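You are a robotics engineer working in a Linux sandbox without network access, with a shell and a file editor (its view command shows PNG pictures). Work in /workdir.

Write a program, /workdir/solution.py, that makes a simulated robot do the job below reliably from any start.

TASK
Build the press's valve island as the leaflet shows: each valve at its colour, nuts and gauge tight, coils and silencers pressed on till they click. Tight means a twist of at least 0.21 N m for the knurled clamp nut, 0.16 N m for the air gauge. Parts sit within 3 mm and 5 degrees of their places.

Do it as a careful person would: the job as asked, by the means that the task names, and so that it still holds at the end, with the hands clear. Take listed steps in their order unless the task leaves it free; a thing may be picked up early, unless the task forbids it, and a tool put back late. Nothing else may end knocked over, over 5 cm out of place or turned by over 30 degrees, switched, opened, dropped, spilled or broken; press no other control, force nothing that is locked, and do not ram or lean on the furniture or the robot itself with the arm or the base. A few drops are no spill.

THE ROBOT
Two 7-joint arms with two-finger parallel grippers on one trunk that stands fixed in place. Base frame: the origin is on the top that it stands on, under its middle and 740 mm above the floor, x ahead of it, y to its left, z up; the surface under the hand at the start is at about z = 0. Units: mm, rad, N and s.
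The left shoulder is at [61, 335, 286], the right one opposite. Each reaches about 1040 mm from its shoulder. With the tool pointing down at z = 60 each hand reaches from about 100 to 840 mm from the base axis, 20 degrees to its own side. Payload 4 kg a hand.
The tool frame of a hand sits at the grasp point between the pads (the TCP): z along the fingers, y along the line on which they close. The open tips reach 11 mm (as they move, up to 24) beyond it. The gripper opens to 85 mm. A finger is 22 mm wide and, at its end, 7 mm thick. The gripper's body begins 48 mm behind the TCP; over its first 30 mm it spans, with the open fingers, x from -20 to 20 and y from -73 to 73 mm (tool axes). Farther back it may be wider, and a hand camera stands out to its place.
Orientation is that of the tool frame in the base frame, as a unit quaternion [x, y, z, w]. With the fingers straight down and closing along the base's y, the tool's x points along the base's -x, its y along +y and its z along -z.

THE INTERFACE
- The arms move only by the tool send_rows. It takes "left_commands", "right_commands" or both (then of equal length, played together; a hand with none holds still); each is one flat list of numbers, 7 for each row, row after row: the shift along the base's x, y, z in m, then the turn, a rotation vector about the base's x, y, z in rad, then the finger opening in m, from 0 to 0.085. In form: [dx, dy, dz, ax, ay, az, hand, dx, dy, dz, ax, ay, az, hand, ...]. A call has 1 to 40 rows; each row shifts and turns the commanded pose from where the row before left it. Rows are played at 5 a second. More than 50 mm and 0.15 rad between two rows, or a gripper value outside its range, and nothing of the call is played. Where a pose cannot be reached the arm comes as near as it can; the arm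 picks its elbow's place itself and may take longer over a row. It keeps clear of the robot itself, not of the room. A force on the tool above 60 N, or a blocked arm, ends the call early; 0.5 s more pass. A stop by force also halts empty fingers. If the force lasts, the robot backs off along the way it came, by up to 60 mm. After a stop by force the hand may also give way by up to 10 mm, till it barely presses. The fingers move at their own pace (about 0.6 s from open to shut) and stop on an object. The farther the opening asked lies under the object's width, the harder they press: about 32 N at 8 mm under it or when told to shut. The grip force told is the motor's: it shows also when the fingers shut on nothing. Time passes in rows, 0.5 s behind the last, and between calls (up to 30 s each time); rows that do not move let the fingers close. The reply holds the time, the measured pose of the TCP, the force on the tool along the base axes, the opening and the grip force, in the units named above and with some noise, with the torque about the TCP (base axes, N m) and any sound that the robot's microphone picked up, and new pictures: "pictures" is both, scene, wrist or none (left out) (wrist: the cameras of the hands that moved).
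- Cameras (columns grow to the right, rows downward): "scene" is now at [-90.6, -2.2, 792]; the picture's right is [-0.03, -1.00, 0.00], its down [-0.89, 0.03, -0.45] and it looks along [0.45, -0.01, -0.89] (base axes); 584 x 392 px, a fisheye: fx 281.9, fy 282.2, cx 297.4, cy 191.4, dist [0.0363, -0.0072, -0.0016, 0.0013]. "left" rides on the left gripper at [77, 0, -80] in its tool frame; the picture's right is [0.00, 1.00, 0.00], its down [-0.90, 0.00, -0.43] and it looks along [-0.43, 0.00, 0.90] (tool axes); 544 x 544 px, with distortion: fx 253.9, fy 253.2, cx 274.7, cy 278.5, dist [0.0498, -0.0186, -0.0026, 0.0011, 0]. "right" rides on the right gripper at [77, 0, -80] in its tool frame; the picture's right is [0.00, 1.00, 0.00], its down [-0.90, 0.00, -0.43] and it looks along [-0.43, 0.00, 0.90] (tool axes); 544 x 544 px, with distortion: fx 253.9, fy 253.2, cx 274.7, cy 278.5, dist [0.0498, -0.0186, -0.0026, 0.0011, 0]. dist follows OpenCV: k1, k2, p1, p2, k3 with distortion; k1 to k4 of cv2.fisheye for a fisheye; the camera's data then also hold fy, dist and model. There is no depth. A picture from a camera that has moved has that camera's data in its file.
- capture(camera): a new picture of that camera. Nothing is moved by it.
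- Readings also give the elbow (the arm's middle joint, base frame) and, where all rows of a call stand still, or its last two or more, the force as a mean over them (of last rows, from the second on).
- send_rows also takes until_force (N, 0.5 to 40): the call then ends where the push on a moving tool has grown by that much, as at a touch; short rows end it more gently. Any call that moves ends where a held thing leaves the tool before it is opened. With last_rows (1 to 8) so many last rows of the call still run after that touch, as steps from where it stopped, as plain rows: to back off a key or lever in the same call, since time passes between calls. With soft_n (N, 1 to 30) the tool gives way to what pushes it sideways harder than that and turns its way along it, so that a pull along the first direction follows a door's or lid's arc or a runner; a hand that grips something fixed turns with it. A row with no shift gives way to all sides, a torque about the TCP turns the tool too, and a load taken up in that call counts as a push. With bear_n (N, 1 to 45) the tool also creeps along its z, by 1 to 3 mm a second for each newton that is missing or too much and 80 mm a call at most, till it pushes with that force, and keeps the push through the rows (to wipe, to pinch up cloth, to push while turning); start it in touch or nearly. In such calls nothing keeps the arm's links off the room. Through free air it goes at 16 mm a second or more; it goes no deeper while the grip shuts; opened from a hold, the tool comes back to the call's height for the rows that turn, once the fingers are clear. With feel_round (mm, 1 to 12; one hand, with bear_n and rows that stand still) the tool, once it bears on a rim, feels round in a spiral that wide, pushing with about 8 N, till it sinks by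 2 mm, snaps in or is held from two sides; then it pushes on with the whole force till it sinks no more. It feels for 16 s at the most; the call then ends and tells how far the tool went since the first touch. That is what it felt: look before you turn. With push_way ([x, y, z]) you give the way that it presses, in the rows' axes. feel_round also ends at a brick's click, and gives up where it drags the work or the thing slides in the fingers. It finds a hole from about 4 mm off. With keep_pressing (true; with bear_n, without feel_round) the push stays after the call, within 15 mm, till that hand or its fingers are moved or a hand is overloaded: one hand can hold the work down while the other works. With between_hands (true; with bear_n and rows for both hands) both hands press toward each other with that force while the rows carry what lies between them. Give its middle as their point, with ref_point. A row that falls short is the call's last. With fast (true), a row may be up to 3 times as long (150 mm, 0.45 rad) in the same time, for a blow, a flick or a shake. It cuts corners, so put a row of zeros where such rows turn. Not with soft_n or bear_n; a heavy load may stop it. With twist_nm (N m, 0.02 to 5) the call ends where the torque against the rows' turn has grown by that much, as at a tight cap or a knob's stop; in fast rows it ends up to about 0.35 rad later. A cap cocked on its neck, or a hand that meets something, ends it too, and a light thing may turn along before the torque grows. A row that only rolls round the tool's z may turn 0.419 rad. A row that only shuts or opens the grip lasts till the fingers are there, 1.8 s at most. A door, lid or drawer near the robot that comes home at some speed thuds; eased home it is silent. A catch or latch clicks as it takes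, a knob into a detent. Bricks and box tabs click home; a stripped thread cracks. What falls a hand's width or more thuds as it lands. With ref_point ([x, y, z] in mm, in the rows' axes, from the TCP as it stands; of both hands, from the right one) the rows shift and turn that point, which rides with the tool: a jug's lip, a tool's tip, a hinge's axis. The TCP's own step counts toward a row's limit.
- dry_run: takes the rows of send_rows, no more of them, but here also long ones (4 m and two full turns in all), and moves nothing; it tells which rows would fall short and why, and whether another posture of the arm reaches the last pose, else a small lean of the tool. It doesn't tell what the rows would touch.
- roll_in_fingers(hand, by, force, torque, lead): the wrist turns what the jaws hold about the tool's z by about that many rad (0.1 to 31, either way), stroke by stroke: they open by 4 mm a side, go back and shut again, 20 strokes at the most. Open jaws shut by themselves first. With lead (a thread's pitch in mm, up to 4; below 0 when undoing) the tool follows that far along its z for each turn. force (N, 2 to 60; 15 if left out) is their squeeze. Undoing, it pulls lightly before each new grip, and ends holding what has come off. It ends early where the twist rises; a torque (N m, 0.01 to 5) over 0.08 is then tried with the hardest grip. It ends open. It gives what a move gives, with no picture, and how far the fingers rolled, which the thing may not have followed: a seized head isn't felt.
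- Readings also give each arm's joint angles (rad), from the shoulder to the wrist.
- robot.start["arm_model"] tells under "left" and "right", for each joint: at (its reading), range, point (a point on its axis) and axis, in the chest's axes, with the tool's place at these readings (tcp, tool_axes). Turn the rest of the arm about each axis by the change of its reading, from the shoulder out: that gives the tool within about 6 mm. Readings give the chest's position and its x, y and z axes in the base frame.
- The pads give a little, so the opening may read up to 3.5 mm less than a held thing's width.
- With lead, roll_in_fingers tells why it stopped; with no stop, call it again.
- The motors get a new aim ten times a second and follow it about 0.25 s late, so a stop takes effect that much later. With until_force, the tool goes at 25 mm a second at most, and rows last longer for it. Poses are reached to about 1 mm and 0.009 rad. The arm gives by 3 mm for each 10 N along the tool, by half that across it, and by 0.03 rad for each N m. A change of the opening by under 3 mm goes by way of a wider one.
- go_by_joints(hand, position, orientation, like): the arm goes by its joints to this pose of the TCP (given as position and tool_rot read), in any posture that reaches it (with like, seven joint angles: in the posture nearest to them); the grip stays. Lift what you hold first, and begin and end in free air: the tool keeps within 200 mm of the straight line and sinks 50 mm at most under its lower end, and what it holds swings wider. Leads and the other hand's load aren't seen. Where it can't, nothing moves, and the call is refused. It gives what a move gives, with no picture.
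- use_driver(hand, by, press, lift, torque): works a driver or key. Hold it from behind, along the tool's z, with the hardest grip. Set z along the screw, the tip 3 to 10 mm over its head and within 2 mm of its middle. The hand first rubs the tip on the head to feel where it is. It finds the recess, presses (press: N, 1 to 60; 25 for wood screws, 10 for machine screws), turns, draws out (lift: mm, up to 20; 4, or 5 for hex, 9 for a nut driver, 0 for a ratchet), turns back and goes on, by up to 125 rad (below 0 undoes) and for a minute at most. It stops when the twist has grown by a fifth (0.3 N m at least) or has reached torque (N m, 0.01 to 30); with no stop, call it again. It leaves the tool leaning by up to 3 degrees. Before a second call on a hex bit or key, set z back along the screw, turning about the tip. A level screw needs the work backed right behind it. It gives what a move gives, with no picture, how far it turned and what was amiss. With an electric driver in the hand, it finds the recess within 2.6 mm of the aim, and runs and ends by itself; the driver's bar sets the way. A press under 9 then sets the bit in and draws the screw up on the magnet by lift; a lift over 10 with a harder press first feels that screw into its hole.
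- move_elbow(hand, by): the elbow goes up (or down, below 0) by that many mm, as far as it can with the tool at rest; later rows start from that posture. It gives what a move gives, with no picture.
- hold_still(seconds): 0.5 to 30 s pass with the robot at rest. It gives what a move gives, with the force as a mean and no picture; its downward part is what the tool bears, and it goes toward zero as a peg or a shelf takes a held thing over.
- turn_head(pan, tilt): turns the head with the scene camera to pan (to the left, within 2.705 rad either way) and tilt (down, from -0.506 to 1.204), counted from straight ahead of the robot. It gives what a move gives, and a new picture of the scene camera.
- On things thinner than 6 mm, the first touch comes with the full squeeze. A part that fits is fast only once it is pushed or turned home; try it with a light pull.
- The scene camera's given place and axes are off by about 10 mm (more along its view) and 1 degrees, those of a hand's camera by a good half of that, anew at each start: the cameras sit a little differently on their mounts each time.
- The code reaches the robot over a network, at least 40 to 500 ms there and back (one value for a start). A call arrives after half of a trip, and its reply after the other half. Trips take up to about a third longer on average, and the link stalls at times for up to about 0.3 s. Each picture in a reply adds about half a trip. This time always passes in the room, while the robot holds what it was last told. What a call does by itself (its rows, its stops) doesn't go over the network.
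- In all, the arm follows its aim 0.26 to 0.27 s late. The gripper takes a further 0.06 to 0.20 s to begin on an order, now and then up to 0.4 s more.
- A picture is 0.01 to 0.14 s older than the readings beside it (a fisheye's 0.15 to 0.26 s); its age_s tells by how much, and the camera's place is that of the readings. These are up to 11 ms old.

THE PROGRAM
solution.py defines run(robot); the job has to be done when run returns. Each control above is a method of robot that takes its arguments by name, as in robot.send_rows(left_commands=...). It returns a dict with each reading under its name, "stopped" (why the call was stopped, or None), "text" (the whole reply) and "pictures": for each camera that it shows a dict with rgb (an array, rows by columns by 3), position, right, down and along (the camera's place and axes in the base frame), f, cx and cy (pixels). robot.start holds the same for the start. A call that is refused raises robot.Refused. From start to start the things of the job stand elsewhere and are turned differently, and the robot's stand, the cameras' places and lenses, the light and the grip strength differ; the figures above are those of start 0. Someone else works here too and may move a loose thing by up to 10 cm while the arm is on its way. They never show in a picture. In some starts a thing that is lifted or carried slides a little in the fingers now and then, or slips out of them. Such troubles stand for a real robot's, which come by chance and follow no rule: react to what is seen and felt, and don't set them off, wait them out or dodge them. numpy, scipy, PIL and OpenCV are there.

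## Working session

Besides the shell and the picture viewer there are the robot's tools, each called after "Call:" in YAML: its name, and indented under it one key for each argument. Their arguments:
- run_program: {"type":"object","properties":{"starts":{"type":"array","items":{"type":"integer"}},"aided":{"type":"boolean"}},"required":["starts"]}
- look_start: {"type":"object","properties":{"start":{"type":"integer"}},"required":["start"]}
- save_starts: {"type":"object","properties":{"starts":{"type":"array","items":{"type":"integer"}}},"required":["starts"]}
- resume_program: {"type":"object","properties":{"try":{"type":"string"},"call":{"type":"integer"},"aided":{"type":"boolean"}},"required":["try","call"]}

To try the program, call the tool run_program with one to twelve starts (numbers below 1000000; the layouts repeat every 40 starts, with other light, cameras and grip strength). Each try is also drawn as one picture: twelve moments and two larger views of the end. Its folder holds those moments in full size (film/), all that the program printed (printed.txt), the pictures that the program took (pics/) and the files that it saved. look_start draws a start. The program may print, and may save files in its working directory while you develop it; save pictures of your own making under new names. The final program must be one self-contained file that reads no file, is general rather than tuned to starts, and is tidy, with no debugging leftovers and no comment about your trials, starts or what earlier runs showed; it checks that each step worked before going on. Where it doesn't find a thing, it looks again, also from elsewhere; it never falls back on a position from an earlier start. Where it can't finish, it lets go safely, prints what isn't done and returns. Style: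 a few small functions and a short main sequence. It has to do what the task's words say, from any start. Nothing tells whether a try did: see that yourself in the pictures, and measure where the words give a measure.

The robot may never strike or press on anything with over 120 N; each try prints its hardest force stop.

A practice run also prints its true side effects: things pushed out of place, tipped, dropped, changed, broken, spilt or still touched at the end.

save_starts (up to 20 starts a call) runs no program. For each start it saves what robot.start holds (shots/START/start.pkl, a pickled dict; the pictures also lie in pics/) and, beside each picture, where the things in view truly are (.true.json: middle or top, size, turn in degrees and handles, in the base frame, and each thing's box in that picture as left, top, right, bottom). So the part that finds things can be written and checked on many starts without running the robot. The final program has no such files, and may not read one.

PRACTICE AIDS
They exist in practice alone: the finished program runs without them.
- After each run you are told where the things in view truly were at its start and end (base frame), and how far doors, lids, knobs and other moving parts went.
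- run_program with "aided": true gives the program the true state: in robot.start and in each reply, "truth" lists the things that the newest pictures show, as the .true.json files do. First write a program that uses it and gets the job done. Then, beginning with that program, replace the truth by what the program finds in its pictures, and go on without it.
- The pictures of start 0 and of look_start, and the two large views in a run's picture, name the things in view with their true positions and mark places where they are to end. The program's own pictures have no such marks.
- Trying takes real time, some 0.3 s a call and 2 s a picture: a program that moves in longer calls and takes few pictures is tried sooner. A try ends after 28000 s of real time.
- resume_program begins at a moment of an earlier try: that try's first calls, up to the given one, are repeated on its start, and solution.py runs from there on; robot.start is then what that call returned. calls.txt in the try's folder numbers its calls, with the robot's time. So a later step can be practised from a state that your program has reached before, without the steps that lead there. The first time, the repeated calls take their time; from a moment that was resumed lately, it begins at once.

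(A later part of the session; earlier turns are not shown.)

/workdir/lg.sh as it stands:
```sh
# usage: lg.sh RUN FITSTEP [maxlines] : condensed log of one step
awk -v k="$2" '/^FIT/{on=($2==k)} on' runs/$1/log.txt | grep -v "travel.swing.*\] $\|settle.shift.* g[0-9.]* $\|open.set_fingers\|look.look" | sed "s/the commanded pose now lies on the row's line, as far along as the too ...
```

Call:
run_program:
  starts: [0,1,2,3,4,6,8,9,11,12,17,22]
  aided: true

```text
start 0: the program ran to its end; ended at 1933 s after 615 calls; force stops 0; side effects: none; picture: runs/016_start0/film.png
truly, at the start (base frame, mm): throttle plate middle [263.0, 316.0, 6.0], turned -120.0 degrees; blue valve middle [598.0, 169.0, 24.0], turned 31.0 degrees; throttle plate middle [69.0, 162.0, 6.0], turned 31.0 degrees; red valve middle [396.0, 25.0, 24.0], turned -24.0 degrees; throttle plate middle [339.0, 332.0, 6.0], turned 149.0 degrees; green valve middle [338.0, 171.0, 24.0], turned -129.0 degrees; throttle plate middle [239.0, 401.0, 6.0], turned 44.0 degrees; yellow valve middle [413.0, 184.0, 24.0], turned 170.0 degrees; black clamp bar middle [474.0, 216.0, 5.0], turned -92.0 degrees; black coil middle [234.0, -362.0, 16.0], turned 75.0 degrees; black coil middle [251.0, -415.0, 16.0], turned -66.0 degrees; knurled clamp nut middle [447.0, -262.0, 7.0], turned 178.0 degrees; white silencer middle [388.0, -366.0, 24.0], turned 134.0 degrees; knurled clamp nut middle [458.0, -322.0, 7.0], turned 167.0 degrees; white silencer middle [304.0, -479.0, 24.0], turned -115.0 degrees; air gauge middle [355.0, -485.0, 28.0], turned -90.0 degrees
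truly, at the end (base frame, mm): blue valve middle [275.0, -40.0, 70.0], turned -91.0 degrees; throttle plate middle [275.0, -80.0, 40.0], turned -89.0 degrees; red valve middle [275.0, -80.0, 70.0], turned -91.0 degrees; throttle plate middle [275.0, -120.0, 40.0], turned 90.0 degrees; green valve middle [275.0, -119.0, 70.0], turned -90.0 degrees; yellow valve middle [275.0, -160.0, 70.0], turned -90.0 degrees; black clamp bar middle [262.0, -100.0, 79.0], turned 90.0 degrees; knurled clamp nut middle [261.0, -200.0, 91.0], turned -160.0 degrees; white silencer middle [388.0, -366.0, 24.0], turned 134.0 degrees; white silencer middle [304.0, -479.0, 24.0], turned -115.0 degrees; air gauge middle [275.0, 55.0, 54.0], turned 37.0 degrees; leaflet middle [636.0, -99.0, 133.0], turned -93.0 degrees
^^
RuntimeError: dev: too many troubles

16 fitted ['15:#421 it does not sit right', '15:#431 it is stuck on its way down', '15:#460 it does not sit right', '15:#467 it is stuck on its way down', '15:#494 it does not sit right', '15:#503 it is stuck on its way down', '15:#528 it does not sit right', '15:#535 it is stuck on its way down', '15:#564 it does not sit right', '15:#571 it is stuck on its way down', '16:#605 it has been moved', '16:#610 it has been moved']
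sim 1933 s, real 3654 s, cpu 235 s, calls 615

start 1: the program ran to its end; ended at 1629 s after 505 calls; force stops 0; side effects: vi nut is still touched; picture: runs/016_start1/film.png
truly, at the start (base frame, mm): throttle plate middle [390.0, -23.0, 6.0], turned -60.0 degrees; blue valve middle [287.0, 355.0, 24.0], turned 155.0 degrees; throttle plate middle [443.0, 138.0, 6.0], turned -111.0 degrees; red valve middle [415.0, 277.0, 24.0], turned -87.0 degrees; throttle plate middle [115.0, 148.0, 6.0], turned -65.0 degrees; green valve middle [287.0, 494.0, 24.0], turned 54.0 degrees; throttle plate middle [388.0, 461.0, 6.0], turned 146.0 degrees; yellow valve middle [379.0, 391.0, 24.0], turned -102.0 degrees; black clamp bar middle [577.0, 354.0, 5.0], turned 29.0 degrees; black coil middle [380.0, -84.0, 16.0], turned 158.0 degrees; black coil middle [230.0, -214.0, 16.0], turned -138.0 degrees; black coil middle [403.0, -202.0, 16.0], turned 33.0 degrees; black coil middle [204.0, -393.0, 16.0], turned 77.0 degrees; knurled clamp nut middle [491.0, -153.0, 7.0], turned 71.0 degrees; white silencer middle [468.0, -12.0, 24.0], turned 31.0 degrees; knurled clamp nut middle [460.0, -237.0, 7.0], turned -108.0 degrees
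truly, at the end (base frame, mm): throttle plate middle [274.0, 70.0, 40.0], turned -90.0 degrees; blue valve middle [274.0, 110.0, 70.0], turned -90.0 degrees; throttle plate middle [275.0, 110.0, 40.0], turned -89.0 degrees; red valve middle [275.0, 70.0, 70.0], turned -90.0 degrees; throttle plate middle [275.0, -10.0, 40.0], turned -90.0 degrees; green valve middle [274.0, 31.0, 70.0], turned -90.0 degrees; throttle plate middle [275.0, 30.0, 40.0], turned 90.0 degrees; yellow valve middle [275.0, -10.0, 70.0], turned -90.0 degrees; black clamp bar middle [260.0, 52.0, 91.0], turned -90.0 degrees; black coil middle [380.0, -84.0, 16.0], turned 158.0 degrees; black coil middle [230.0, -214.0, 16.0], turned -138.0 degrees; knurled clamp nut middle [261.0, 150.0, 87.0], turned 168.0 degrees; white silencer middle [468.0, -12.0, 24.0], turned 31.0 degrees; knurled clamp nut middle [430.0, 150.0, 7.0], turned -165.0 degrees; air gauge middle [275.0, 205.0, 54.0], turned -150.0 degrees; leaflet middle [654.0, 47.0, 133.0], turned -92.0 degrees
^^^^^^
RuntimeError: dev: step too slow

11 fitted ['3:#118 no hand can get there', '10:#292 it does not sit right', '11:#317 the hand met something', '11:#337 the hand met something', '11:#356 the hand met something', '11:#374 the hand met something', '11:#392 the hand met something', '11:#410 the hand met something', '11:#431 the hand met something', '11:#447 the hand met something', '11:#468 the hand met something', '11:#486 the hand met something']
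sim 1629 s, real 2928 s, cpu 217 s, calls 505

start 2: the program ran to its end; ended at 1648 s after 418 calls; force stops 0; side effects: none; picture: runs/016_start2/film.png
truly, at the start (base frame, mm): throttle plate middle [480.0, 518.0, 6.0], turned -75.0 degrees; blue valve middle [345.0, 360.0, 24.0], turned -173.0 degrees; throttle plate middle [457.0, 40.0, 6.0], turned 77.0 degrees; red valve middle [432.0, 147.0, 24.0], turned 163.0 degrees; throttle plate middle [546.0, 195.0, 6.0], turned -55.0 degrees; green valve middle [368.0, 439.0, 24.0], turned -96.0 degrees; throttle plate middle [193.0, 400.0, 6.0], turned -81.0 degrees; yellow valve middle [397.0, 230.0, 24.0], turned 156.0 degrees; black clamp bar middle [295.0, 506.0, 5.0], turned 86.0 degrees; black coil middle [142.0, -208.0, 16.0], turned 39.0 degrees; black coil middle [208.0, -297.0, 16.0], turned 111.0 degrees; black coil middle [203.0, -375.0, 16.0], turned 94.0 degrees; black coil middle [258.0, -462.0, 16.0], turned 8.0 degrees; knurled clamp nut middle [475.0, -84.0, 7.0], turned -35.0 degrees; white silencer middle [355.0, -176.0, 8.0], turned 106.0 degrees; knurled clamp nut middle [566.0, -326.0, 7.0], turned -161.0 degrees
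truly, at the end (base frame, mm): throttle plate middle [275.0, 20.0, 40.0], turned -90.0 degrees; blue valve middle [274.0, 60.0, 70.0], turned -90.0 degrees; throttle plate middle [275.0, 60.0, 40.0], turned 90.0 degrees; red valve middle [275.0, 19.0, 70.0], turned -90.0 degrees; throttle plate middle [274.0, -20.0, 40.0], turned -90.0 degrees; green valve middle [275.0, -21.0, 70.0], turned -90.0 degrees; throttle plate middle [275.0, -60.0, 40.0], turned -90.0 degrees; yellow valve middle [275.0, -61.0, 70.0], turned -90.0 degrees; black clamp bar middle [261.0, 1.0, 83.0], turned 90.0 degrees; black coil middle [142.0, -208.0, 16.0], turned 39.0 degrees; black coil middle [208.0, -297.0, 16.0], turned 111.0 degrees; black coil middle [203.0, -375.0, 16.0], turned 94.0 degrees; black coil middle [258.0, -462.0, 16.0], turned 8.0 degrees; knurled clamp nut middle [261.0, 100.0, 90.0], turned -84.0 degrees; white silencer middle [355.0, -176.0, 8.0], turned 106.0 degrees; knurled clamp nut middle [263.0, -89.0, 101.0], turned 128.0 degrees
^^^^^^
RuntimeError: dev: step too slow

11 fitted ['5:#167 no hand can get there', '5:#169 it slipped out of the fingers', '9:#268 the robot refused: it found no way there', '10:#322 it does not sit right', '11:#359 it does not sit right', '11:#378 it does not sit right', '11:#394 there is none within reach', '11:#399 the robot refused: it found no way there', '11:#413 there is none within reach']
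sim 1648 s, real 2821 s, cpu 184 s, calls 416

start 3: the program ran to its end; ended at 1796 s after 486 calls; force stops 0; side effects: none; picture: runs/016_start3/film.png
truly, at the start (base frame, mm): throttle plate middle [403.0, -64.0, 6.0], turned 122.0 degrees; blue valve middle [280.0, 292.0, 24.0], turned 94.0 degrees; throttle plate middle [342.0, 392.0, 6.0], turned -172.0 degrees; red valve middle [374.0, 254.0, 24.0], turned 87.0 degrees; throttle plate middle [93.0, 204.0, 6.0], turned -171.0 degrees; green valve middle [407.0, 401.0, 24.0], turned 28.0 degrees; throttle plate middle [299.0, 495.0, 6.0], turned -169.0 degrees; yellow valve middle [397.0, 310.0, 24.0], turned 115.0 degrees; black clamp bar middle [544.0, 341.0, 5.0], turned 123.0 degrees; black coil middle [185.0, -257.0, 16.0], turned 80.0 degrees; black coil middle [232.0, -351.0, 16.0], turned -108.0 degrees; black coil middle [310.0, -388.0, 16.0], turned 8.0 degrees; black coil middle [260.0, -403.0, 16.0], turned -35.0 degrees; knurled clamp nut middle [389.0, -125.0, 7.0], turned -27.0 degrees; white silencer middle [449.0, -254.0, 24.0], turned -33.0 degrees; knurled clamp nut middle [525.0, -365.0, 7.0], turned -52.0 degrees
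truly, at the end (base frame, mm): throttle plate middle [275.0, 60.0, 40.0], turned 90.0 degrees; blue valve middle [275.0, 60.0, 70.0], turned -90.0 degrees; red valve middle [275.0, 20.0, 70.0], turned -90.0 degrees; throttle plate middle [275.0, 20.0, 40.0], turned 90.0 degrees; green valve middle [275.0, -20.0, 70.0], turned -90.0 degrees; throttle plate middle [274.0, -20.0, 40.0], turned 90.0 degrees; yellow valve middle [275.0, -59.0, 70.0], turned -90.0 degrees; black clamp bar middle [260.0, -1.0, 79.0], turned 90.0 degrees; black coil middle [289.0, 20.0, 90.0], turned 149.0 degrees; black coil middle [289.0, -20.0, 90.0], turned -49.0 degrees; knurled clamp nut middle [261.0, 100.0, 91.0], turned -120.0 degrees; white silencer middle [449.0, -254.0, 24.0], turned -33.0 degrees; knurled clamp nut middle [261.0, -100.0, 91.0], turned 60.0 degrees; white silencer middle [448.0, -212.0, 24.0], turned -18.0 degrees; air gauge middle [275.0, 155.0, 54.0], turned -19.0 degrees; leaflet middle [634.0, -13.0, 133.0], turned -88.0 degrees
^^
RuntimeError: dev: too many troubles

16 fitted ['3:#114 it slipped out of the fingers', '9:#253 it has been moved', '15:#399 no hand can get there', '16:#429 it has been moved', '16:#434 it has been moved', '16:#439 it has been moved', '16:#449 it has been moved', '16:#454 it has been moved', '16:#459 it has been moved', '16:#466 it has been moved', '16:#471 it has been moved', '16:#481 it has been moved']
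sim 1796 s, real 3184 s, cpu 257 s, calls 486

start 4: the program ran to its end; ended at 1612 s after 492 calls; force stops 0; side effects: none; picture: runs/016_start4/film.png
truly, at the start (base frame, mm): throttle plate middle [546.0, 386.0, 6.0], turned -176.0 degrees; blue valve middle [563.0, 469.0, 24.0], turned -117.0 degrees; throttle plate middle [382.0, 463.0, 6.0], turned 117.0 degrees; red valve middle [254.0, 371.0, 24.0], turned -88.0 degrees; throttle plate middle [461.0, 143.0, 6.0], turned 2.0 degrees; green valve middle [463.0, 359.0, 24.0], turned -116.0 degrees; yellow valve middle [355.0, 376.0, 24.0], turned -86.0 degrees; black clamp bar middle [425.0, 256.0, 5.0], turned -2.0 degrees; black coil middle [291.0, -177.0, 16.0], turned 133.0 degrees; black coil middle [135.0, -144.0, 16.0], turned 141.0 degrees; black coil middle [225.0, -226.0, 16.0], turned -51.0 degrees; black coil middle [102.0, -251.0, 16.0], turned 10.0 degrees; knurled clamp nut middle [373.0, -98.0, 7.0], turned 62.0 degrees; white silencer middle [472.0, -30.0, 24.0], turned -170.0 degrees; knurled clamp nut middle [479.0, -210.0, 7.0], turned -60.0 degrees; white silencer middle [399.0, -179.0, 24.0], turned 97.0 degrees
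truly, at the end (base frame, mm): throttle plate middle [276.0, 31.0, 40.0], turned 90.0 degrees; blue valve middle [275.0, 111.0, 70.0], turned -90.0 degrees; throttle plate middle [276.0, 70.0, 40.0], turned 90.0 degrees; red valve middle [276.0, 71.0, 70.0], turned -90.0 degrees; throttle plate middle [275.0, 110.0, 40.0], turned 90.0 degrees; green valve middle [275.0, 31.0, 70.0], turned -90.0 degrees; throttle plate middle [275.0, -10.0, 40.0], turned 90.0 degrees; yellow valve middle [276.0, -9.0, 70.0], turned -90.0 degrees; black clamp bar middle [260.0, 51.0, 87.0], turned -90.0 degrees; black coil middle [291.0, -177.0, 16.0], turned 133.0 degrees; black coil middle [225.0, -226.0, 16.0], turned -51.0 degrees; black coil middle [102.0, -251.0, 16.0], turned 10.0 degrees; knurled clamp nut middle [261.0, 150.0, 89.0], turned -18.0 degrees; white silencer middle [472.0, -30.0, 24.0], turned -170.0 degrees; knurled clamp nut middle [430.0, 125.0, 7.0], turned 150.0 degrees; air gauge middle [275.0, 205.0, 54.0], turned -67.0 degrees
^^^^^^
RuntimeError: dev: step too slow

11 fitted ['1:#80 no hand can get there', '11:#306 the hand met something', '11:#325 the hand met something', '11:#345 the hand met something', '11:#366 the hand met something', '11:#383 the hand met something', '11:#403 the hand met something', '11:#421 the hand met something', '11:#446 the hand met something', '11:#464 the hand met something', '11:#482 the hand met something']
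sim 1612 s, real 2899 s, cpu 219 s, calls 492

start 6: the program ran to its end; ended at 1820 s after 477 calls; force stops 0; side effects: none; picture: runs/016_start6/film.png
truly, at the start (base frame, mm): throttle plate middle [329.0, 216.0, 6.0], turned 0.0 degrees; blue valve middle [399.0, 487.0, 24.0], turned 86.0 degrees; throttle plate middle [544.0, 342.0, 6.0], turned 93.0 degrees; red valve middle [240.0, 321.0, 24.0], turned -148.0 degrees; throttle plate middle [396.0, 40.0, 6.0], turned 167.0 degrees; green valve middle [391.0, 602.0, 24.0], turned 110.0 degrees; throttle plate middle [349.0, 396.0, 6.0], turned -20.0 degrees; yellow valve middle [315.0, 321.0, 24.0], turned -92.0 degrees; black clamp bar middle [409.0, 344.0, 5.0], turned -88.0 degrees; black coil middle [113.0, -79.0, 16.0], turned 175.0 degrees; black coil middle [169.0, -181.0, 16.0], turned -112.0 degrees; black coil middle [252.0, -281.0, 16.0], turned -76.0 degrees; black coil middle [218.0, -374.0, 16.0], turned 154.0 degrees; knurled clamp nut middle [403.0, -126.0, 7.0], turned -38.0 degrees; white silencer middle [380.0, -245.0, 24.0], turned 78.0 degrees; knurled clamp nut middle [344.0, -136.0, 7.0], turned -4.0 degrees
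truly, at the end (base frame, mm): white silencer middle [380.0, -245.0, 24.0], turned 78.0 degrees; white silencer middle [363.0, -265.0, 8.0], turned -98.0 degrees; leaflet middle [551.0, -12.0, 133.0], turned -92.0 degrees
^^
RuntimeError: dev: too many troubles

16 fitted ['4:#137 no hand can get there', '10:#280 it does not sit right', '11:#309 it does not sit right', '16:#420 it has been moved', '16:#425 it has been moved', '16:#430 it has been moved', '16:#435 it has been moved', '16:#445 it has been moved', '16:#455 it has been moved', '16:#461 it has been moved', '16:#466 it has been moved', '16:#472 it has been moved']
sim 1819 s, real 3111 s, cpu 255 s, calls 477

start 8: the program ran to its end; ended at 1943 s after 537 calls; force stops 0; side effects: vi coil is still touched; picture: runs/016_start8/film.png
truly, at the start (base frame, mm): throttle plate middle [269.0, 256.0, 6.0], turned -98.0 degrees; blue valve middle [360.0, 156.0, 24.0], turned -77.0 degrees; throttle plate middle [109.0, 188.0, 6.0], turned -138.0 degrees; red valve middle [406.0, 92.0, 24.0], turned -72.0 degrees; throttle plate middle [372.0, -26.0, 6.0], turned 86.0 degrees; green valve middle [161.0, 365.0, 24.0], turned -87.0 degrees; throttle plate middle [518.0, 203.0, 6.0], turned 166.0 degrees; yellow valve middle [236.0, 165.0, 24.0], turned 83.0 degrees; black clamp bar middle [354.0, 441.0, 5.0], turned 12.0 degrees; black coil middle [74.0, -247.0, 16.0], turned 48.0 degrees; black coil middle [185.0, -426.0, 16.0], turned -86.0 degrees; black coil middle [209.0, -565.0, 16.0], turned 77.0 degrees; knurled clamp nut middle [453.0, -215.0, 7.0], turned -30.0 degrees; white silencer middle [395.0, -315.0, 24.0], turned 143.0 degrees; knurled clamp nut middle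 [369.0, -446.0, 7.0], turned 84.0 degrees; white silencer middle [248.0, -371.0, 24.0], turned -179.0 degrees
truly, at the end (base frame, mm): throttle plate middle [225.0, -160.0, 40.0], turned 90.0 degrees; blue valve middle [224.0, -40.0, 70.0], turned -90.0 degrees; red valve middle [224.0, -80.0, 70.0], turned -90.0 degrees; green valve middle [226.0, -120.0, 70.0], turned -91.0 degrees; yellow valve middle [226.0, -160.0, 70.0], turned -90.0 degrees; black clamp bar middle [212.0, -101.0, 79.0], turned -90.0 degrees; black coil middle [240.0, -160.0, 90.0], turned 78.0 degrees; black coil middle [238.0, -80.0, 90.0], turned -131.0 degrees; black coil middle [240.0, -120.0, 90.0], turned 3.0 degrees; black coil middle [238.0, -40.0, 90.0], turned -103.0 degrees; knurled clamp nut middle [211.0, -200.0, 91.0], turned 107.0 degrees; white silencer middle [248.0, -371.0, 24.0], turned -179.0 degrees
^^
RuntimeError: dev: too many troubles

15 fitted ['0:#52 there is none within reach', '0:#71 no hand can get there', '0:#104 it does not sit right', '2:#138 it has been moved', '7:#245 no hand can get there', '10:#330 it does not sit right', '11:#366 it does not sit right', '14:#442 the robot refused: it found no way there', '14:#451 it has been moved', '14:#462 no hand can get there', '15:#501 it has been moved', '15:#528 it does not sit right']
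sim 1943 s, real 3289 s, cpu 230 s, calls 536

start 9: the program ran to its end; ended at 944 s after 307 calls; force stops 0; side effects: vi valve is still touched; picture: runs/016_start9/film.png
truly, at the start (base frame, mm): throttle plate middle [98.0, -169.0, 6.0], turned 13.0 degrees; blue valve middle [259.0, 157.0, 24.0], turned 35.0 degrees; throttle plate middle [350.0, -93.0, 6.0], turned -88.0 degrees; red valve middle [261.0, 51.0, 24.0], turned -134.0 degrees; throttle plate middle [78.0, 152.0, 6.0], turned 69.0 degrees; green valve middle [136.0, 279.0, 24.0], turned 166.0 degrees; throttle plate middle [61.0, 70.0, 6.0], turned -91.0 degrees; yellow valve middle [353.0, 147.0, 24.0], turned -81.0 degrees; black clamp bar middle [465.0, 210.0, 5.0], turned 113.0 degrees; black coil middle [188.0, -440.0, 16.0], turned -5.0 degrees; black coil middle [96.0, -587.0, 16.0], turned -175.0 degrees; black coil middle [328.0, -675.0, 16.0], turned 150.0 degrees; knurled clamp nut middle [384.0, -362.0, 7.0], turned 8.0 degrees; white silencer middle [272.0, -447.0, 8.0], turned -54.0 degrees; knurled clamp nut middle [368.0, -481.0, 7.0], turned 27.0 degrees; white silencer middle [272.0, -499.0, 24.0], turned 135.0 degrees
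truly, at the end (base frame, mm): throttle plate middle [226.0, -180.0, 40.0], turned 90.0 degrees; blue valve middle [225.0, -140.0, 70.0], turned -90.0 degrees; throttle plate middle [226.0, -139.0, 40.0], turned -90.0 degrees; red valve middle [225.0, -180.0, 70.0], turned -90.0 degrees; throttle plate middle [226.0, -220.0, 40.0], turned 90.0 degrees; green valve middle [136.0, 282.0, 123.0], turned 166.0 degrees; throttle plate middle [226.0, -260.0, 40.0], turned 90.0 degrees; yellow valve middle [353.0, 147.0, 24.0], turned -81.0 degrees; black clamp bar middle [465.0, 210.0, 5.0], turned 113.0 degrees; air gauge middle [225.0, -45.0, 54.0], turned -67.0 degrees
^^
RuntimeError: dev: too many troubles

7 fitted ['3:#141 it does not sit right', '4:#166 no hand can get there', '7:#257 the hand does not get there', '7:#262 the hand does not get there', '7:#267 the hand does not get there', '7:#272 the hand does not get there', '7:#277 the hand does not get there', '7:#282 the hand does not get there', '7:#287 the hand does not get there', '7:#292 the hand does not get there', '7:#297 the hand does not get there', '7:#302 the hand does not get there']
sim 944 s, real 1591 s, cpu 114 s, calls 307

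start 11: the program ran to its end; ended at 687 s after 199 calls; force stops 0; side effects: none; picture: runs/016_start11/film.png
truly, at the start (base frame, mm): throttle plate middle [190.0, 301.0, 6.0], turned 22.0 degrees; blue valve middle [515.0, 431.0, 24.0], turned 17.0 degrees; throttle plate middle [427.0, 358.0, 6.0], turned -79.0 degrees; red valve middle [289.0, 341.0, 24.0], turned -122.0 degrees; throttle plate middle [367.0, 180.0, 6.0], turned -65.0 degrees; green valve middle [297.0, 536.0, 24.0], turned 91.0 degrees; throttle plate middle [265.0, 410.0, 6.0], turned 173.0 degrees; yellow valve middle [498.0, 270.0, 24.0], turned -110.0 degrees; black clamp bar middle [466.0, 120.0, 5.0], turned 109.0 degrees; black coil middle [281.0, -195.0, 16.0], turned -93.0 degrees; black coil middle [131.0, -271.0, 16.0], turned 154.0 degrees; black coil middle [276.0, -246.0, 16.0], turned -125.0 degrees; black coil middle [159.0, -336.0, 16.0], turned -7.0 degrees; knurled clamp nut middle [485.0, -135.0, 7.0], turned 34.0 degrees; white silencer middle [366.0, -170.0, 24.0], turned -83.0 degrees; knurled clamp nut middle [473.0, -311.0, 7.0], turned -83.0 degrees
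truly, at the end (base frame, mm): blue valve middle [515.0, 431.0, 24.0], turned 17.0 degrees; throttle plate middle [265.0, 410.0, 6.0], turned 173.0 degrees; black coil middle [131.0, -271.0, 16.0], turned 154.0 degrees; black coil middle [276.0, -246.0, 16.0], turned -125.0 degrees; black coil middle [159.0, -336.0, 16.0], turned -7.0 degrees; air gauge middle [312.0, -333.0, 15.0], turned 50.0 degrees
^^^^^^
RuntimeError: dev: step too slow

0 fitted ['0:#64 it slipped out of the fingers', '0:#81 there is none within reach', '0:#95 there is none within reach', '0:#106 there is none within reach', '0:#123 the robot refused: it found no way there', '0:#133 the robot refused: it found no way there', '0:#165 there is none within reach']
sim 687 s, real 1261 s, cpu 179 s, calls 197

start 12: the program ran to its end; ended at 1821 s after 471 calls; force stops 0; side effects: none; picture: runs/016_start12/film.png
truly, at the start (base frame, mm): throttle plate middle [277.0, 342.0, 6.0], turned -35.0 degrees; blue valve middle [246.0, 412.0, 24.0], turned 54.0 degrees; throttle plate middle [118.0, 259.0, 6.0], turned 175.0 degrees; red valve middle [275.0, 242.0, 24.0], turned 88.0 degrees; throttle plate middle [157.0, 25.0, 6.0], turned 164.0 degrees; green valve middle [443.0, 480.0, 24.0], turned -154.0 degrees; throttle plate middle [409.0, 226.0, 6.0], turned 107.0 degrees; yellow valve middle [270.0, 282.0, 24.0], turned -87.0 degrees; black clamp bar middle [466.0, 263.0, 5.0], turned -90.0 degrees; black coil middle [279.0, -316.0, 16.0], turned -136.0 degrees; black coil middle [157.0, -358.0, 16.0], turned 168.0 degrees; black coil middle [231.0, -428.0, 16.0], turned -137.0 degrees; black coil middle [260.0, -556.0, 16.0], turned 18.0 degrees;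 knurled clamp nut middle [393.0, -259.0, 7.0], turned -15.0 degrees; white silencer middle [452.0, -321.0, 24.0], turned 81.0 degrees; knurled clamp nut middle [445.0, -413.0, 7.0], turned 101.0 degrees
truly, at the end (base frame, mm): throttle plate middle [275.0, -29.0, 40.0], turned -90.0 degrees; blue valve middle [276.0, 10.0, 70.0], turned -89.0 degrees; throttle plate middle [275.0, -109.0, 40.0], turned 90.0 degrees; red valve middle [275.0, -30.0, 70.0], turned -90.0 degrees; throttle plate middle [275.0, 10.0, 40.0], turned 90.0 degrees; green valve middle [275.0, -70.0, 70.0], turned -91.0 degrees; throttle plate middle [276.0, -70.0, 40.0], turned -90.0 degrees; yellow valve middle [275.0, -110.0, 70.0], turned -90.0 degrees; black clamp bar middle [261.0, -50.0, 79.0], turned -90.0 degrees; black coil middle [289.0, -30.0, 90.0], turned -46.0 degrees; black coil middle [289.0, -110.0, 90.0], turned 108.0 degrees; black coil middle [289.0, -70.0, 90.0], turned 178.0 degrees; black coil middle [290.0, 11.0, 90.0], turned 64.0 degrees; white silencer middle [452.0, -321.0, 24.0], turned 81.0 degrees; knurled clamp nut middle [261.0, -150.0, 91.0], turned 76.0 degrees; air gauge middle [275.0, 105.0, 54.0], turned 114.0 degrees
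^^
RuntimeError: dev: too many troubles

16 fitted ['4:#132 the robot refused: it found no way there', '4:#142 the robot refused: it found no way there', '16:#413 it has been moved', '16:#418 it has been moved', '16:#423 it has been moved', '16:#428 it has been moved', '16:#433 it has been moved', '16:#438 it has been moved', '16:#443 it has been moved', '16:#453 it has been moved', '16:#458 it has been moved', '16:#463 it has been moved']
sim 1820 s, real 3101 s, cpu 234 s, calls 469

start 17: the program ran to its end; ended at 1769 s after 520 calls; force stops 0; side effects: vi coil is still touched; picture: runs/016_start17/film.png
truly, at the start (base frame, mm): throttle plate middle [539.0, 502.0, 6.0], turned 45.0 degrees; blue valve middle [378.0, 444.0, 24.0], turned -27.0 degrees; throttle plate middle [383.0, 127.0, 6.0], turned 3.0 degrees; red valve middle [424.0, 239.0, 24.0], turned 178.0 degrees; throttle plate middle [142.0, 47.0, 6.0], turned -50.0 degrees; green valve middle [502.0, 373.0, 24.0], turned 100.0 degrees; throttle plate middle [169.0, 352.0, 6.0], turned -147.0 degrees; yellow valve middle [417.0, 322.0, 24.0], turned -149.0 degrees; black clamp bar middle [304.0, 411.0, 5.0], turned -85.0 degrees; black coil middle [376.0, -160.0, 16.0], turned 76.0 degrees; black coil middle [113.0, -260.0, 16.0], turned 65.0 degrees; black coil middle [77.0, -161.0, 16.0], turned 101.0 degrees; black coil middle [319.0, -418.0, 16.0], turned -121.0 degrees; knurled clamp nut middle [544.0, -183.0, 7.0], turned 46.0 degrees; white silencer middle [400.0, -210.0, 8.0], turned 86.0 degrees; knurled clamp nut middle [483.0, -206.0, 7.0], turned 151.0 degrees
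truly, at the end (base frame, mm): black coil middle [111.0, -258.0, 100.0], turned 66.0 degrees
^^
RuntimeError: dev: too many troubles

15 fitted ['0:#76 it does not sit right', '4:#163 no hand can get there', '11:#335 it does not sit right', '13:#394 it does not sit right', '13:#406 it does not sit right', '13:#414 it is stuck on its way down', '14:#457 no hand can get there', '15:#495 the hand does not get there', '15:#500 the hand does not get there', '15:#505 the hand does not get there', '15:#510 the hand does not get there', '15:#515 the hand does not get there']
sim 1769 s, real 3101 s, cpu 188 s, calls 520

start 22: the program ran to its end; ended at 2021 s after 542 calls; force stops 0; side effects: none; picture: runs/016_start22/film.png
truly, at the start (base frame, mm): throttle plate middle [321.0, 417.0, 6.0], turned 8.0 degrees; blue valve middle [507.0, 489.0, 24.0], turned 101.0 degrees; red valve middle [366.0, 296.0, 24.0], turned -116.0 degrees; throttle plate middle [566.0, 337.0, 6.0], turned -41.0 degrees; green valve middle [402.0, 579.0, 24.0], turned 66.0 degrees; throttle plate middle [109.0, 218.0, 6.0], turned 115.0 degrees; yellow valve middle [415.0, 350.0, 24.0], turned 93.0 degrees; black clamp bar middle [149.0, 428.0, 5.0], turned 6.0 degrees; black coil middle [190.0, -190.0, 16.0], turned -10.0 degrees; black coil middle [115.0, -246.0, 16.0], turned 142.0 degrees; black coil middle [234.0, -230.0, 16.0], turned -125.0 degrees; black coil middle [176.0, -354.0, 16.0], turned -46.0 degrees; knurled clamp nut middle [391.0, -124.0, 7.0], turned 48.0 degrees; white silencer middle [416.0, -236.0, 24.0], turned -91.0 degrees; knurled clamp nut middle [460.0, -301.0, 7.0], turned 33.0 degrees; white silencer middle [355.0, -270.0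, 28.0], turned -90.0 degrees
truly, at the end (base frame, mm): white silencer middle [416.0, -236.0, 24.0], turned -91.0 degrees; white silencer middle [355.0, -270.0, 28.0], turned -90.0 degrees; leaflet middle [541.0, 36.0, 133.0], turned -92.0 degrees
^^
RuntimeError: dev: too many troubles

16 fitted ['4:#135 no hand can get there', '9:#297 no hand can get there', '10:#350 it does not sit right', '15:#474 it does not sit right', '16:#492 it has been moved', '16:#497 it has been moved', '16:#503 it has been moved', '16:#509 it has been moved', '16:#517 it has been moved', '16:#522 it has been moved', '16:#529 it has been moved', '16:#537 it has been moved']
sim 2021 s, real 3422 s, cpu 245 s, calls 542
```

```bash
cd /workdir; cat o1.txt | tail -40 | cut -c1-200; for s in 1 4 2 12; do echo "== $s"; sed -n '/^FIT 10/,/^FIT 11/p' runs/016_start$s/log.txt | grep -A40 "push_home" | grep -v "travel.swing\|set_fingers\|look.look" | sed "s/the commanded pose now lies on the row's line, as far along as the tool got/TOUCH/; s/; the commanded pose is now the measured one//" | cut -c1-200 | head -16; done
```

```text
20 valve [85. 95.  0.] t89 w56 l0 >l0 at 408,128; t89 w56 l45 >l45 at 409,84; t0 w56 l0 SEAT l0 2.3s
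21 valve [159. -25.   0.] t89 w22 l0 >l0 at 475,-125; t89 w22 l30 >l60 at 490,-135; t0 w22 l0 SEAT l0 2.4s
21 valve [ 467. -479.    0.] t157 w22 l38 >l30 at 469,-130; t89 w22 l30 >l60 at 409,182; t0 w22 l0 SEAT l0 1.4s
22 gauge [375. 126.   0.] t179 w40 l30 >l30 at 131,30; t179 w40 l30 >l30 at 131,30; t179 w40 l30 >l30 at 131,30; t179 w40 l30 >l30 at 131,30; t179 w40 l30 >l30 at 131,30; 13.2s
22 plate [161. 484.   0.] t89 w12 l30 >l30 at 137,24; t89 w56 l30 >l30 at 133,39; t89 w56 l30 >l30 at 133,39; t89 w56 l30 >l30 at 133,39; t89 w56 l30 >l30 at 133,39; 6.0s
22 valve [ 271. -483.    0.] t89 w56 l0 >l0 at 134,26; t89 w56 l0 >l0 at 134,26; t89 w56 l0 >l0 at 134,26; t89 w56 l0 >l0 at 134,26; t89 w56 l0 >l0 at 134,26; 4.4s
22 valve [168. 552.   0.] t157 w22 l38 >l30 at 141,-24; t89 w22 l0 >l0 at 134,-25; t89 w22 l0 >l0 at 134,-25; t89 w22 l0 >l0 at 134,-25; t89 w22 l0 >l0 at 134,-25; 2.7s
22 nut [438. 374.   0.] t180 w28 l30 >l30 at 131,-31; t179 w28 l30 >l30 at 131,-31; t179 w28 l30 >l30 at 131,-31; t179 w28 l30 >l30 at 131,-31; t179 w28 l30 >l30 at 131,-31; 12.1s
22 coil [ 420. -374.    0.] t180 w22 l45 >l47 at 133,41; t90 w22 l33 no hand can get there 6.1s
22 silencer [ 498. -531.    0.] t180 w16 l45 >l47 at 128,33; t89 w16 l0 >l0 at 125,16; t89 w16 l0 >l0 at 125,16; t89 w16 l0 >l0 at 125,16; t89 w16 l0 >l0 at 125,16; 18.6s
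24 valve [87. 80.  0.] t89 w56 l30 >l30 at 420,75; t90 w56 l30 >l60 at 405,60; t0 w56 l0 SEAT l0 2.5s
25 gauge [ 150. -423.    0.] t89 w36 l30 >l0 at 130,26; t89 w36 l0 >l0 at 130,25; t89 w40 l47 SEAT l45 17.2s
25 valve [  95. -477.    0.] t89 w56 l30 >l30 at 132,34; t89 w56 l0 >l0 at 134,26; t89 w56 l0 >l0 at 134,26; t89 w56 l0 >l0 at 134,26; t89 w56 l0 >l0 at 134,26; 2.3s
25 valve [276. 504.   0.] t157 w22 l38 >l30 at 133,36; t89 w22 l0 >l0 at 134,26; t89 w22 l0 >l0 at 134,26; t89 w22 l0 >l0 at 134,26; t89 w22 l0 >l0 at 134,26; 1.9s
25 coil [ 487. -393.    0.] t180 w22 l60 >l30 at 470,-159; t89 w22 l0 >l0 at 480,-150; t89 w22 l0 >l0 at 480,-150; t89 w22 l0 >l0 at 479,-149; t89 w22 l0 >l0 at 480,-150; 11.3s
26 valve [197. 216.   0.] t89 w56 l0 >l0 at 434,48; t89 w56 l45 >l45 at 430,-11; t0 w56 l0 SEAT l0 1.8s
26 valve [ 208. -500.    0.] t89 w56 l15 >l15 at 435,55; t89 w56 l45 >l45 at 426,-12; t0 w56 l0 SEAT l0 2.6s
26 valve [ 304. -575.    0.] t89 w22 l0 >l0 at 434,47; t89 w22 l45 >l45 at 430,-11; t0 w56 l0 SEAT l0 2.5s
27 plate [481. 279.   0.] t89 w12 l0 >l0 at 430,-50; t89 w56 l30 >l60 at 426,-36; t0 w56 l0 SEAT l0 2.0s
27 valve [  94. -423.    0.] t89 w22 l30 >l30 at 435,-39; t89 w22 l45 >l45 at 423,-43; t0 w56 l0 SEAT l0 2.0s
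28 plate [ 66. 172.   0.] t89 w12 l0 >l0 at 130,24; t89 w56 l30 >l60 at 405,-60; t0 w56 l0 SEAT l0 1.9s
28 valve [ 162. -501.    0.] t89 w56 l15 >l15 at 131,31; t89 w56 l0 >l0 at 134,26; t89 w56 l0 >l0 at 134,26; t89 w56 l0 >l0 at 134,26; t89 w56 l0 >l0 at 134,26; 1.5s
28 valve [ 79. -75.   0.] t89 w22 l15 >l15 at 132,-33; t89 w22 l0 >l0 at 134,-26; t89 w22 l0 >l0 at 134,-26; t89 w22 l0 >l0 at 134,-26; t89 w22 l0 >l0 at 134,-26; 1.9s
28 valve [415.  67.   0.] t157 w22 l8 >l60 at 405,-30; t89 w22 l30 >l60 at 405,-35; t0 w56 l0 SEAT l0 1.0s
('gauge', 1) [0, 0, 0, 0, 0, 0, 0, 0, 0, 0, 1, 0, 1, 0, 0, 0, 0, 0, 0, 0, 0, 1, 0, 0, 2, 0, 0, 0, 0]
('gauge', 2) [2, 1, 1, 1, 1, 1, 1, 1, 1, 1, 1, 1, 1, 1, 1, 1, 1, 1, 1, 1, 1, 'X', 1, 1, 2, 1, 1, 1, 1]
('plate', 1) [1, 1, 1, 1, 1, 1, 1, 1, 2, 1, 1, 2, 1, 1, 2, 1, 1, 2, 1, 1, 1, 'X', 1, 1, 1, 1, 2, 2, 1]
('plate', 2) [0, 0, 0, 0, 0, 0, 0, 0, 0, 0, 0, 0, 0, 0, 0, 0, 0, 0, 0, 0, 0, 0, 0, 1, 1, 0, 1, 0, 1]
('valve', 1) [2, 1, 1, 2, 2, 1, 1, 1, 1, 1, 1, 2, 2, 1, 1, 1, 1, 1, 1, 2, 1, 1, 1, 2, 1, 2, 1, 'X', 1]
('valve', 2) [2, 1, 0, 0, 0, 'X', 0, 1, 'X', 1, 2, 0, 0, 0, 1, 0, 0, 2, 0, 1, 0, 'X', 0, 0, 'X', 2, 0, 0, 1]
('valve', 3) [1, 0, 0, 1, 0, 0, 0, 0, 0, 0, 0, 0, 1, 1, 0, 0, 0, 0, 1, 0, 0, 0, 0, 0, 0, 0, 0, 'X', 0]
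('valve', 4) [0, 1, 1, 1, 0, 0, 2, 2, 1, 0, 2, 1, 0, 1, 1, 2, 1, 0, 1, 0, 2, 0, 1, 1, 1, 2, 2, 1, 1]
('valve', 5) [1, 1, 1, 1, 1, 1, 1, 1, 1, 1, 1, 1, 1, 1, 2, 1, 2, 1, 1, 1, 2, 'X', 1, 1, 'X', 1, 1, 2, 1]
('bar', 1) [1, 1, 1, 1, 1, 1, 1, 1, 1, 1, 1, 1, 1, 1, 1, 1, 1, 1, 1, 1, 1, 1, 1, 1, 1, 1, 1, 1, 1]
('nut', 1) [0, 0, 1, 0, 0, 0, 0, 0, 0, 0, 0, 0, 0, 0, 0, 0, 1, 0, 0, 0, 0, 0, 0, 0, 1, 1, 1, 0, 0]
('nut', 2) [1, 1, 1, 1, 1, 2, 1, 1, 1, 1, 1, 1, 1, 1, 1, 1, 1, 1, 'X', 1, 1, 'X', 1, 1, 1, 1, 1, 1, 1]
('coil', 1) [0, 0, 0, 0, 1, 0, 0, 1, 0, 1, 0, 1, 0, 0, 0, 0, 0, 0, 0, 1, 0, 0, 0, 0, 1, 1, 0, 0, 0]
('coil', 2) [1, 1, 1, 1, 1, 1, 1, 1, 1, 1, 1, 1, 1, 1, 1, 1, 1, 1, 'X', 2, 1, 'X', 1, 1, 'X', 1, 1, 1, 1]
('silencer', 1) [0, 0, 1, 1, 0, 0, 0, 0, 1, 0, 0, 0, 0, 'X', 0, 0, 0, 1, 'X', 0, 0, 0, 0, 0, 0, 1, 1, 0, 0]
('silencer', 2) [1, 1, 1, 1, 1, 1, 1, 1, 1, 1, 1, 1, 1, 1, 1, 1, 1, 1, 1, 1, 1, 'X', 1, 1, 1, 1, 1, 2, 1]
== 1
   #286 857s l push_home.shift n13 until=4 (259.2 148.7 119.9 y-135 t-7) F[0, -1, 0] g28.2 TOUCH
 held (261.1 150.7 92.1 y30 t0) q0.99 in hand [-0.4, -0.0, 21.0]
   #289 861s l let_go.shift n2  (257.3 145.7 134.5 y-135 t-7) F[0, 0, 1] g37.6 
   #290 862s l settle.shift n1  (256.5 147.4 150.1 y-135 t-7) F[0, 0, 0] g37.6 
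   #291 863s l let_go.shift n2  (256.0 144.8 164.8 y-135 t-7) F[0, 0, -1] g37.6 
 onseat [-0.0, 0.1, 7.5]
TROUBLE Failed it does not sit right
   #293 866s l settle.shift n3  (262.8 149.9 149.6 y-120 t-0) F[0, 1, 0] g37.6 
   #294 867s l settle.shift n1  (259.0 149.5 149.8 y-120 t-0) F[-1, 0, 0] g37.6 
   #295 867s l settle.shift n1  (260.9 149.7 150.2 y-120 t-0) F[-1, 0, 0] g37.6 
   #296 869s l settle.shift n7 until=5 (261.2 150.4 117.3 y-120 t-0) F[0, 0, -1] g37.6 
   #297 870s l settle.shift n1 until=5 (260.8 149.4 119.8 y-120 t-0) F[0, 1, 1] g37.6 
   #299 935s l screw_home.screw n0 by=31 force=15 torqu=0.3 lead=1.25 (260.8 150.2 117.2 y71 t-1) F[0, 0, 0] g41.2 ['fingers rolled: 15.533', 'strokes: 6']
   #300 1008s l screw_home.screw n0 by=24.023999178518352 force=15 torqu=0.3 lead=1.25 (261.1 151.0 114.6 y71 t-1) F[1, -1, 0] g41.2 ['fingers rolled: 15.708', 'strokes: 6']
   #301 1066s l screw_home.screw n0 by=10.954973739584773 force=15 torqu=0.3 lead=1.25 (260.6 150.4 113.9 y163 t-1) F[0, 0, 0] g41.2 ['fingers rolled: 10.961', 'strokes: 5']
   #302 1100s l screw_home.screw n0 by=7.436389967564261 force=15 torqu=0.3 lead=1.25 (260.7 150.3 112.9 y96 t-1) F[0, 1, 0] g41.2 ['fingers rolled: 7.435', 'strokes: 4']
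== 4
   #279 850s l push_home.shift n14 until=4 (262.6 150.1 119.9 y-180 t-0) F[1, 0, -1] g27.2 TOUCH
 held (261.7 150.4 91.8 y15 t0) q0.97 in hand [0.9, -0.0, 22.1]
   #281 914s l screw_home.screw n0 by=31 force=15 torqu=0.3 lead=1.25 (261.1 151.0 119.3 y69 t-1) F[0, 0, 1] g41.2 ['fingers rolled: 14.486', 'strokes: 6']
   #282 986s l screw_home.screw n0 by=26.216090353333772 force=15 torqu=0.3 lead=1.25 (260.3 149.7 117.8 y69 t-1) F[-1, -1, 0] g41.2 ['fingers rolled: 15.708', 'strokes: 6']
   #283 1058s l screw_home.screw n0 by=18.676267984718272 force=15 torqu=0.3 lead=1.25 (260.6 149.4 116.8 y69 t-1) F[1, 0, 1] g41.2 ['fingers rolled: 15.708', 'strokes: 6']
   #284 1101s l screw_home.screw n0 by=13.649719738974603 force=15 torqu=0.3 lead=1.25 (259.7 150.6 120.3 y136 t-1) F[0, 1, -1] g0.2 the grip shut on nothing['fingers rolled: 5.585', 'strokes: 3']
   #285 1103s l screw_home.screw n0 by=31 force=15 torqu=0.3 lead=1.25 (259.7 150.6 120.3 y136 t-1) F[0, 0, 1] g0.2 the jaws are shut, and hold nothing['fingers rolled: 0.0', 'strokes: 0']
   #286 1105s l screw_home.screw n0 by=31 force=15 torqu=0.3 lead=1.25 (259.7 150.6 120.3 y136 t-1) F[0, 1, 0] g0.2 the jaws are shut, and hold nothing['fingers rolled: 0.0', 'strokes: 0']
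   #288 1108s l settle.shift n1  (260.5 151.9 149.4 y136 t-1) F[0, -1, 0] g37.9 
 onseat [-0.1, 0.1, -2.0]
FIT 11 clamp nut call 294 t 1128
== 2
   #318 953s l push_home.shift n13 until=4 (259.1 98.8 118.9 y-150 t-5) F[0, 0, 0] g27.4 TOUCH
 held (261.2 100.1 91.4 y-75 t0) q0.93 in hand [-0.8, 0.1, 20.7]
   #321 957s l settle.shift n2  (258.8 99.2 150.1 y-150 t-5) F[0, -1, 0] g38.1 
 onseat [0.1, 0.1, 7.5]
TROUBLE Failed it does not sit right
   #323 960s l settle.shift n3  (261.1 99.5 149.8 y-135 t-0) F[0, 0, 0] g38.1 
   #324 961s l settle.shift n7 until=5 (260.9 100.3 117.7 y-135 t-0) F[0, 0, 0] g38.1 
   #325 962s l settle.shift n1 until=5 (261.3 100.6 119.1 y-135 t-0) F[1, 0, 0] g38.1 
   #327 1027s l screw_home.screw n0 by=31 force=15 torqu=0.3 lead=1.25 (261.1 100.4 116.5 y65 t-1) F[0, 0, 0] g41.6 ['fingers rolled: 15.359', 'strokes: 6']
   #328 1099s l screw_home.screw n0 by=20.506513928541693 force=15 torqu=0.3 lead=1.25 (261.1 100.1 114.5 y65 t-1) F[0, 0, 1] g41.6 ['fingers rolled: 15.708', 'strokes: 6']
   #329 1155s l screw_home.screw n0 by=10.453417437054357 force=15 torqu=0.3 lead=1.25 (261.3 100.3 112.8 y-174 t-1) F[1, 0, 0] g41.1 ['fingers rolled: 10.455', 'strokes: 5']
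   #330 1163s l screw_home.screw n0 by=1.9082854192901053 force=15 torqu=0.3 lead=1.25 (261.1 100.4 112.3 y77 t-1) F[0, 0, 0] g41.1 ['fingers rolled: 1.902', 'strokes: 2']
   #332 1166s l settle.shift n2  (261.5 101.2 149.9 y77 t-1) F[0, 1, 0] g38.0 
 onseat [0.0, -0.1, -1.7]
FIT 11 clamp nut call 333 t 1166
== 12
   #276 934s l push_home.shift n13 until=4 (261.1 49.8 118.9 y-75 t-0) F[0, 2, 1] g27.2 TOUCH
 held (260.9 50.2 91.8 y75 t0) q0.83 in hand [-0.5, -0.0, 20.1]
   #278 999s l screw_home.screw n0 by=31 force=15 torqu=0.3 lead=1.25 (261.1 50.4 115.7 y75 t-1) F[-1, 0, 0] g41.4 ['fingers rolled: 16.232', 'strokes: 6']
   #279 1071s l screw_home.screw n0 by=18.226735255973665 force=15 torqu=0.3 lead=1.25 (261.2 50.2 111.5 y75 t-1) F[0, 1, 0] g41.4 ['fingers rolled: 15.708', 'strokes: 6']
   #281 1074s l settle.shift n2  (261.8 49.9 150.1 y75 t-1) F[1, 0, 1] g38.2 
 onseat [-0.0, -0.1, 0.9]
FIT 11 clamp nut call 282 t 1075
```

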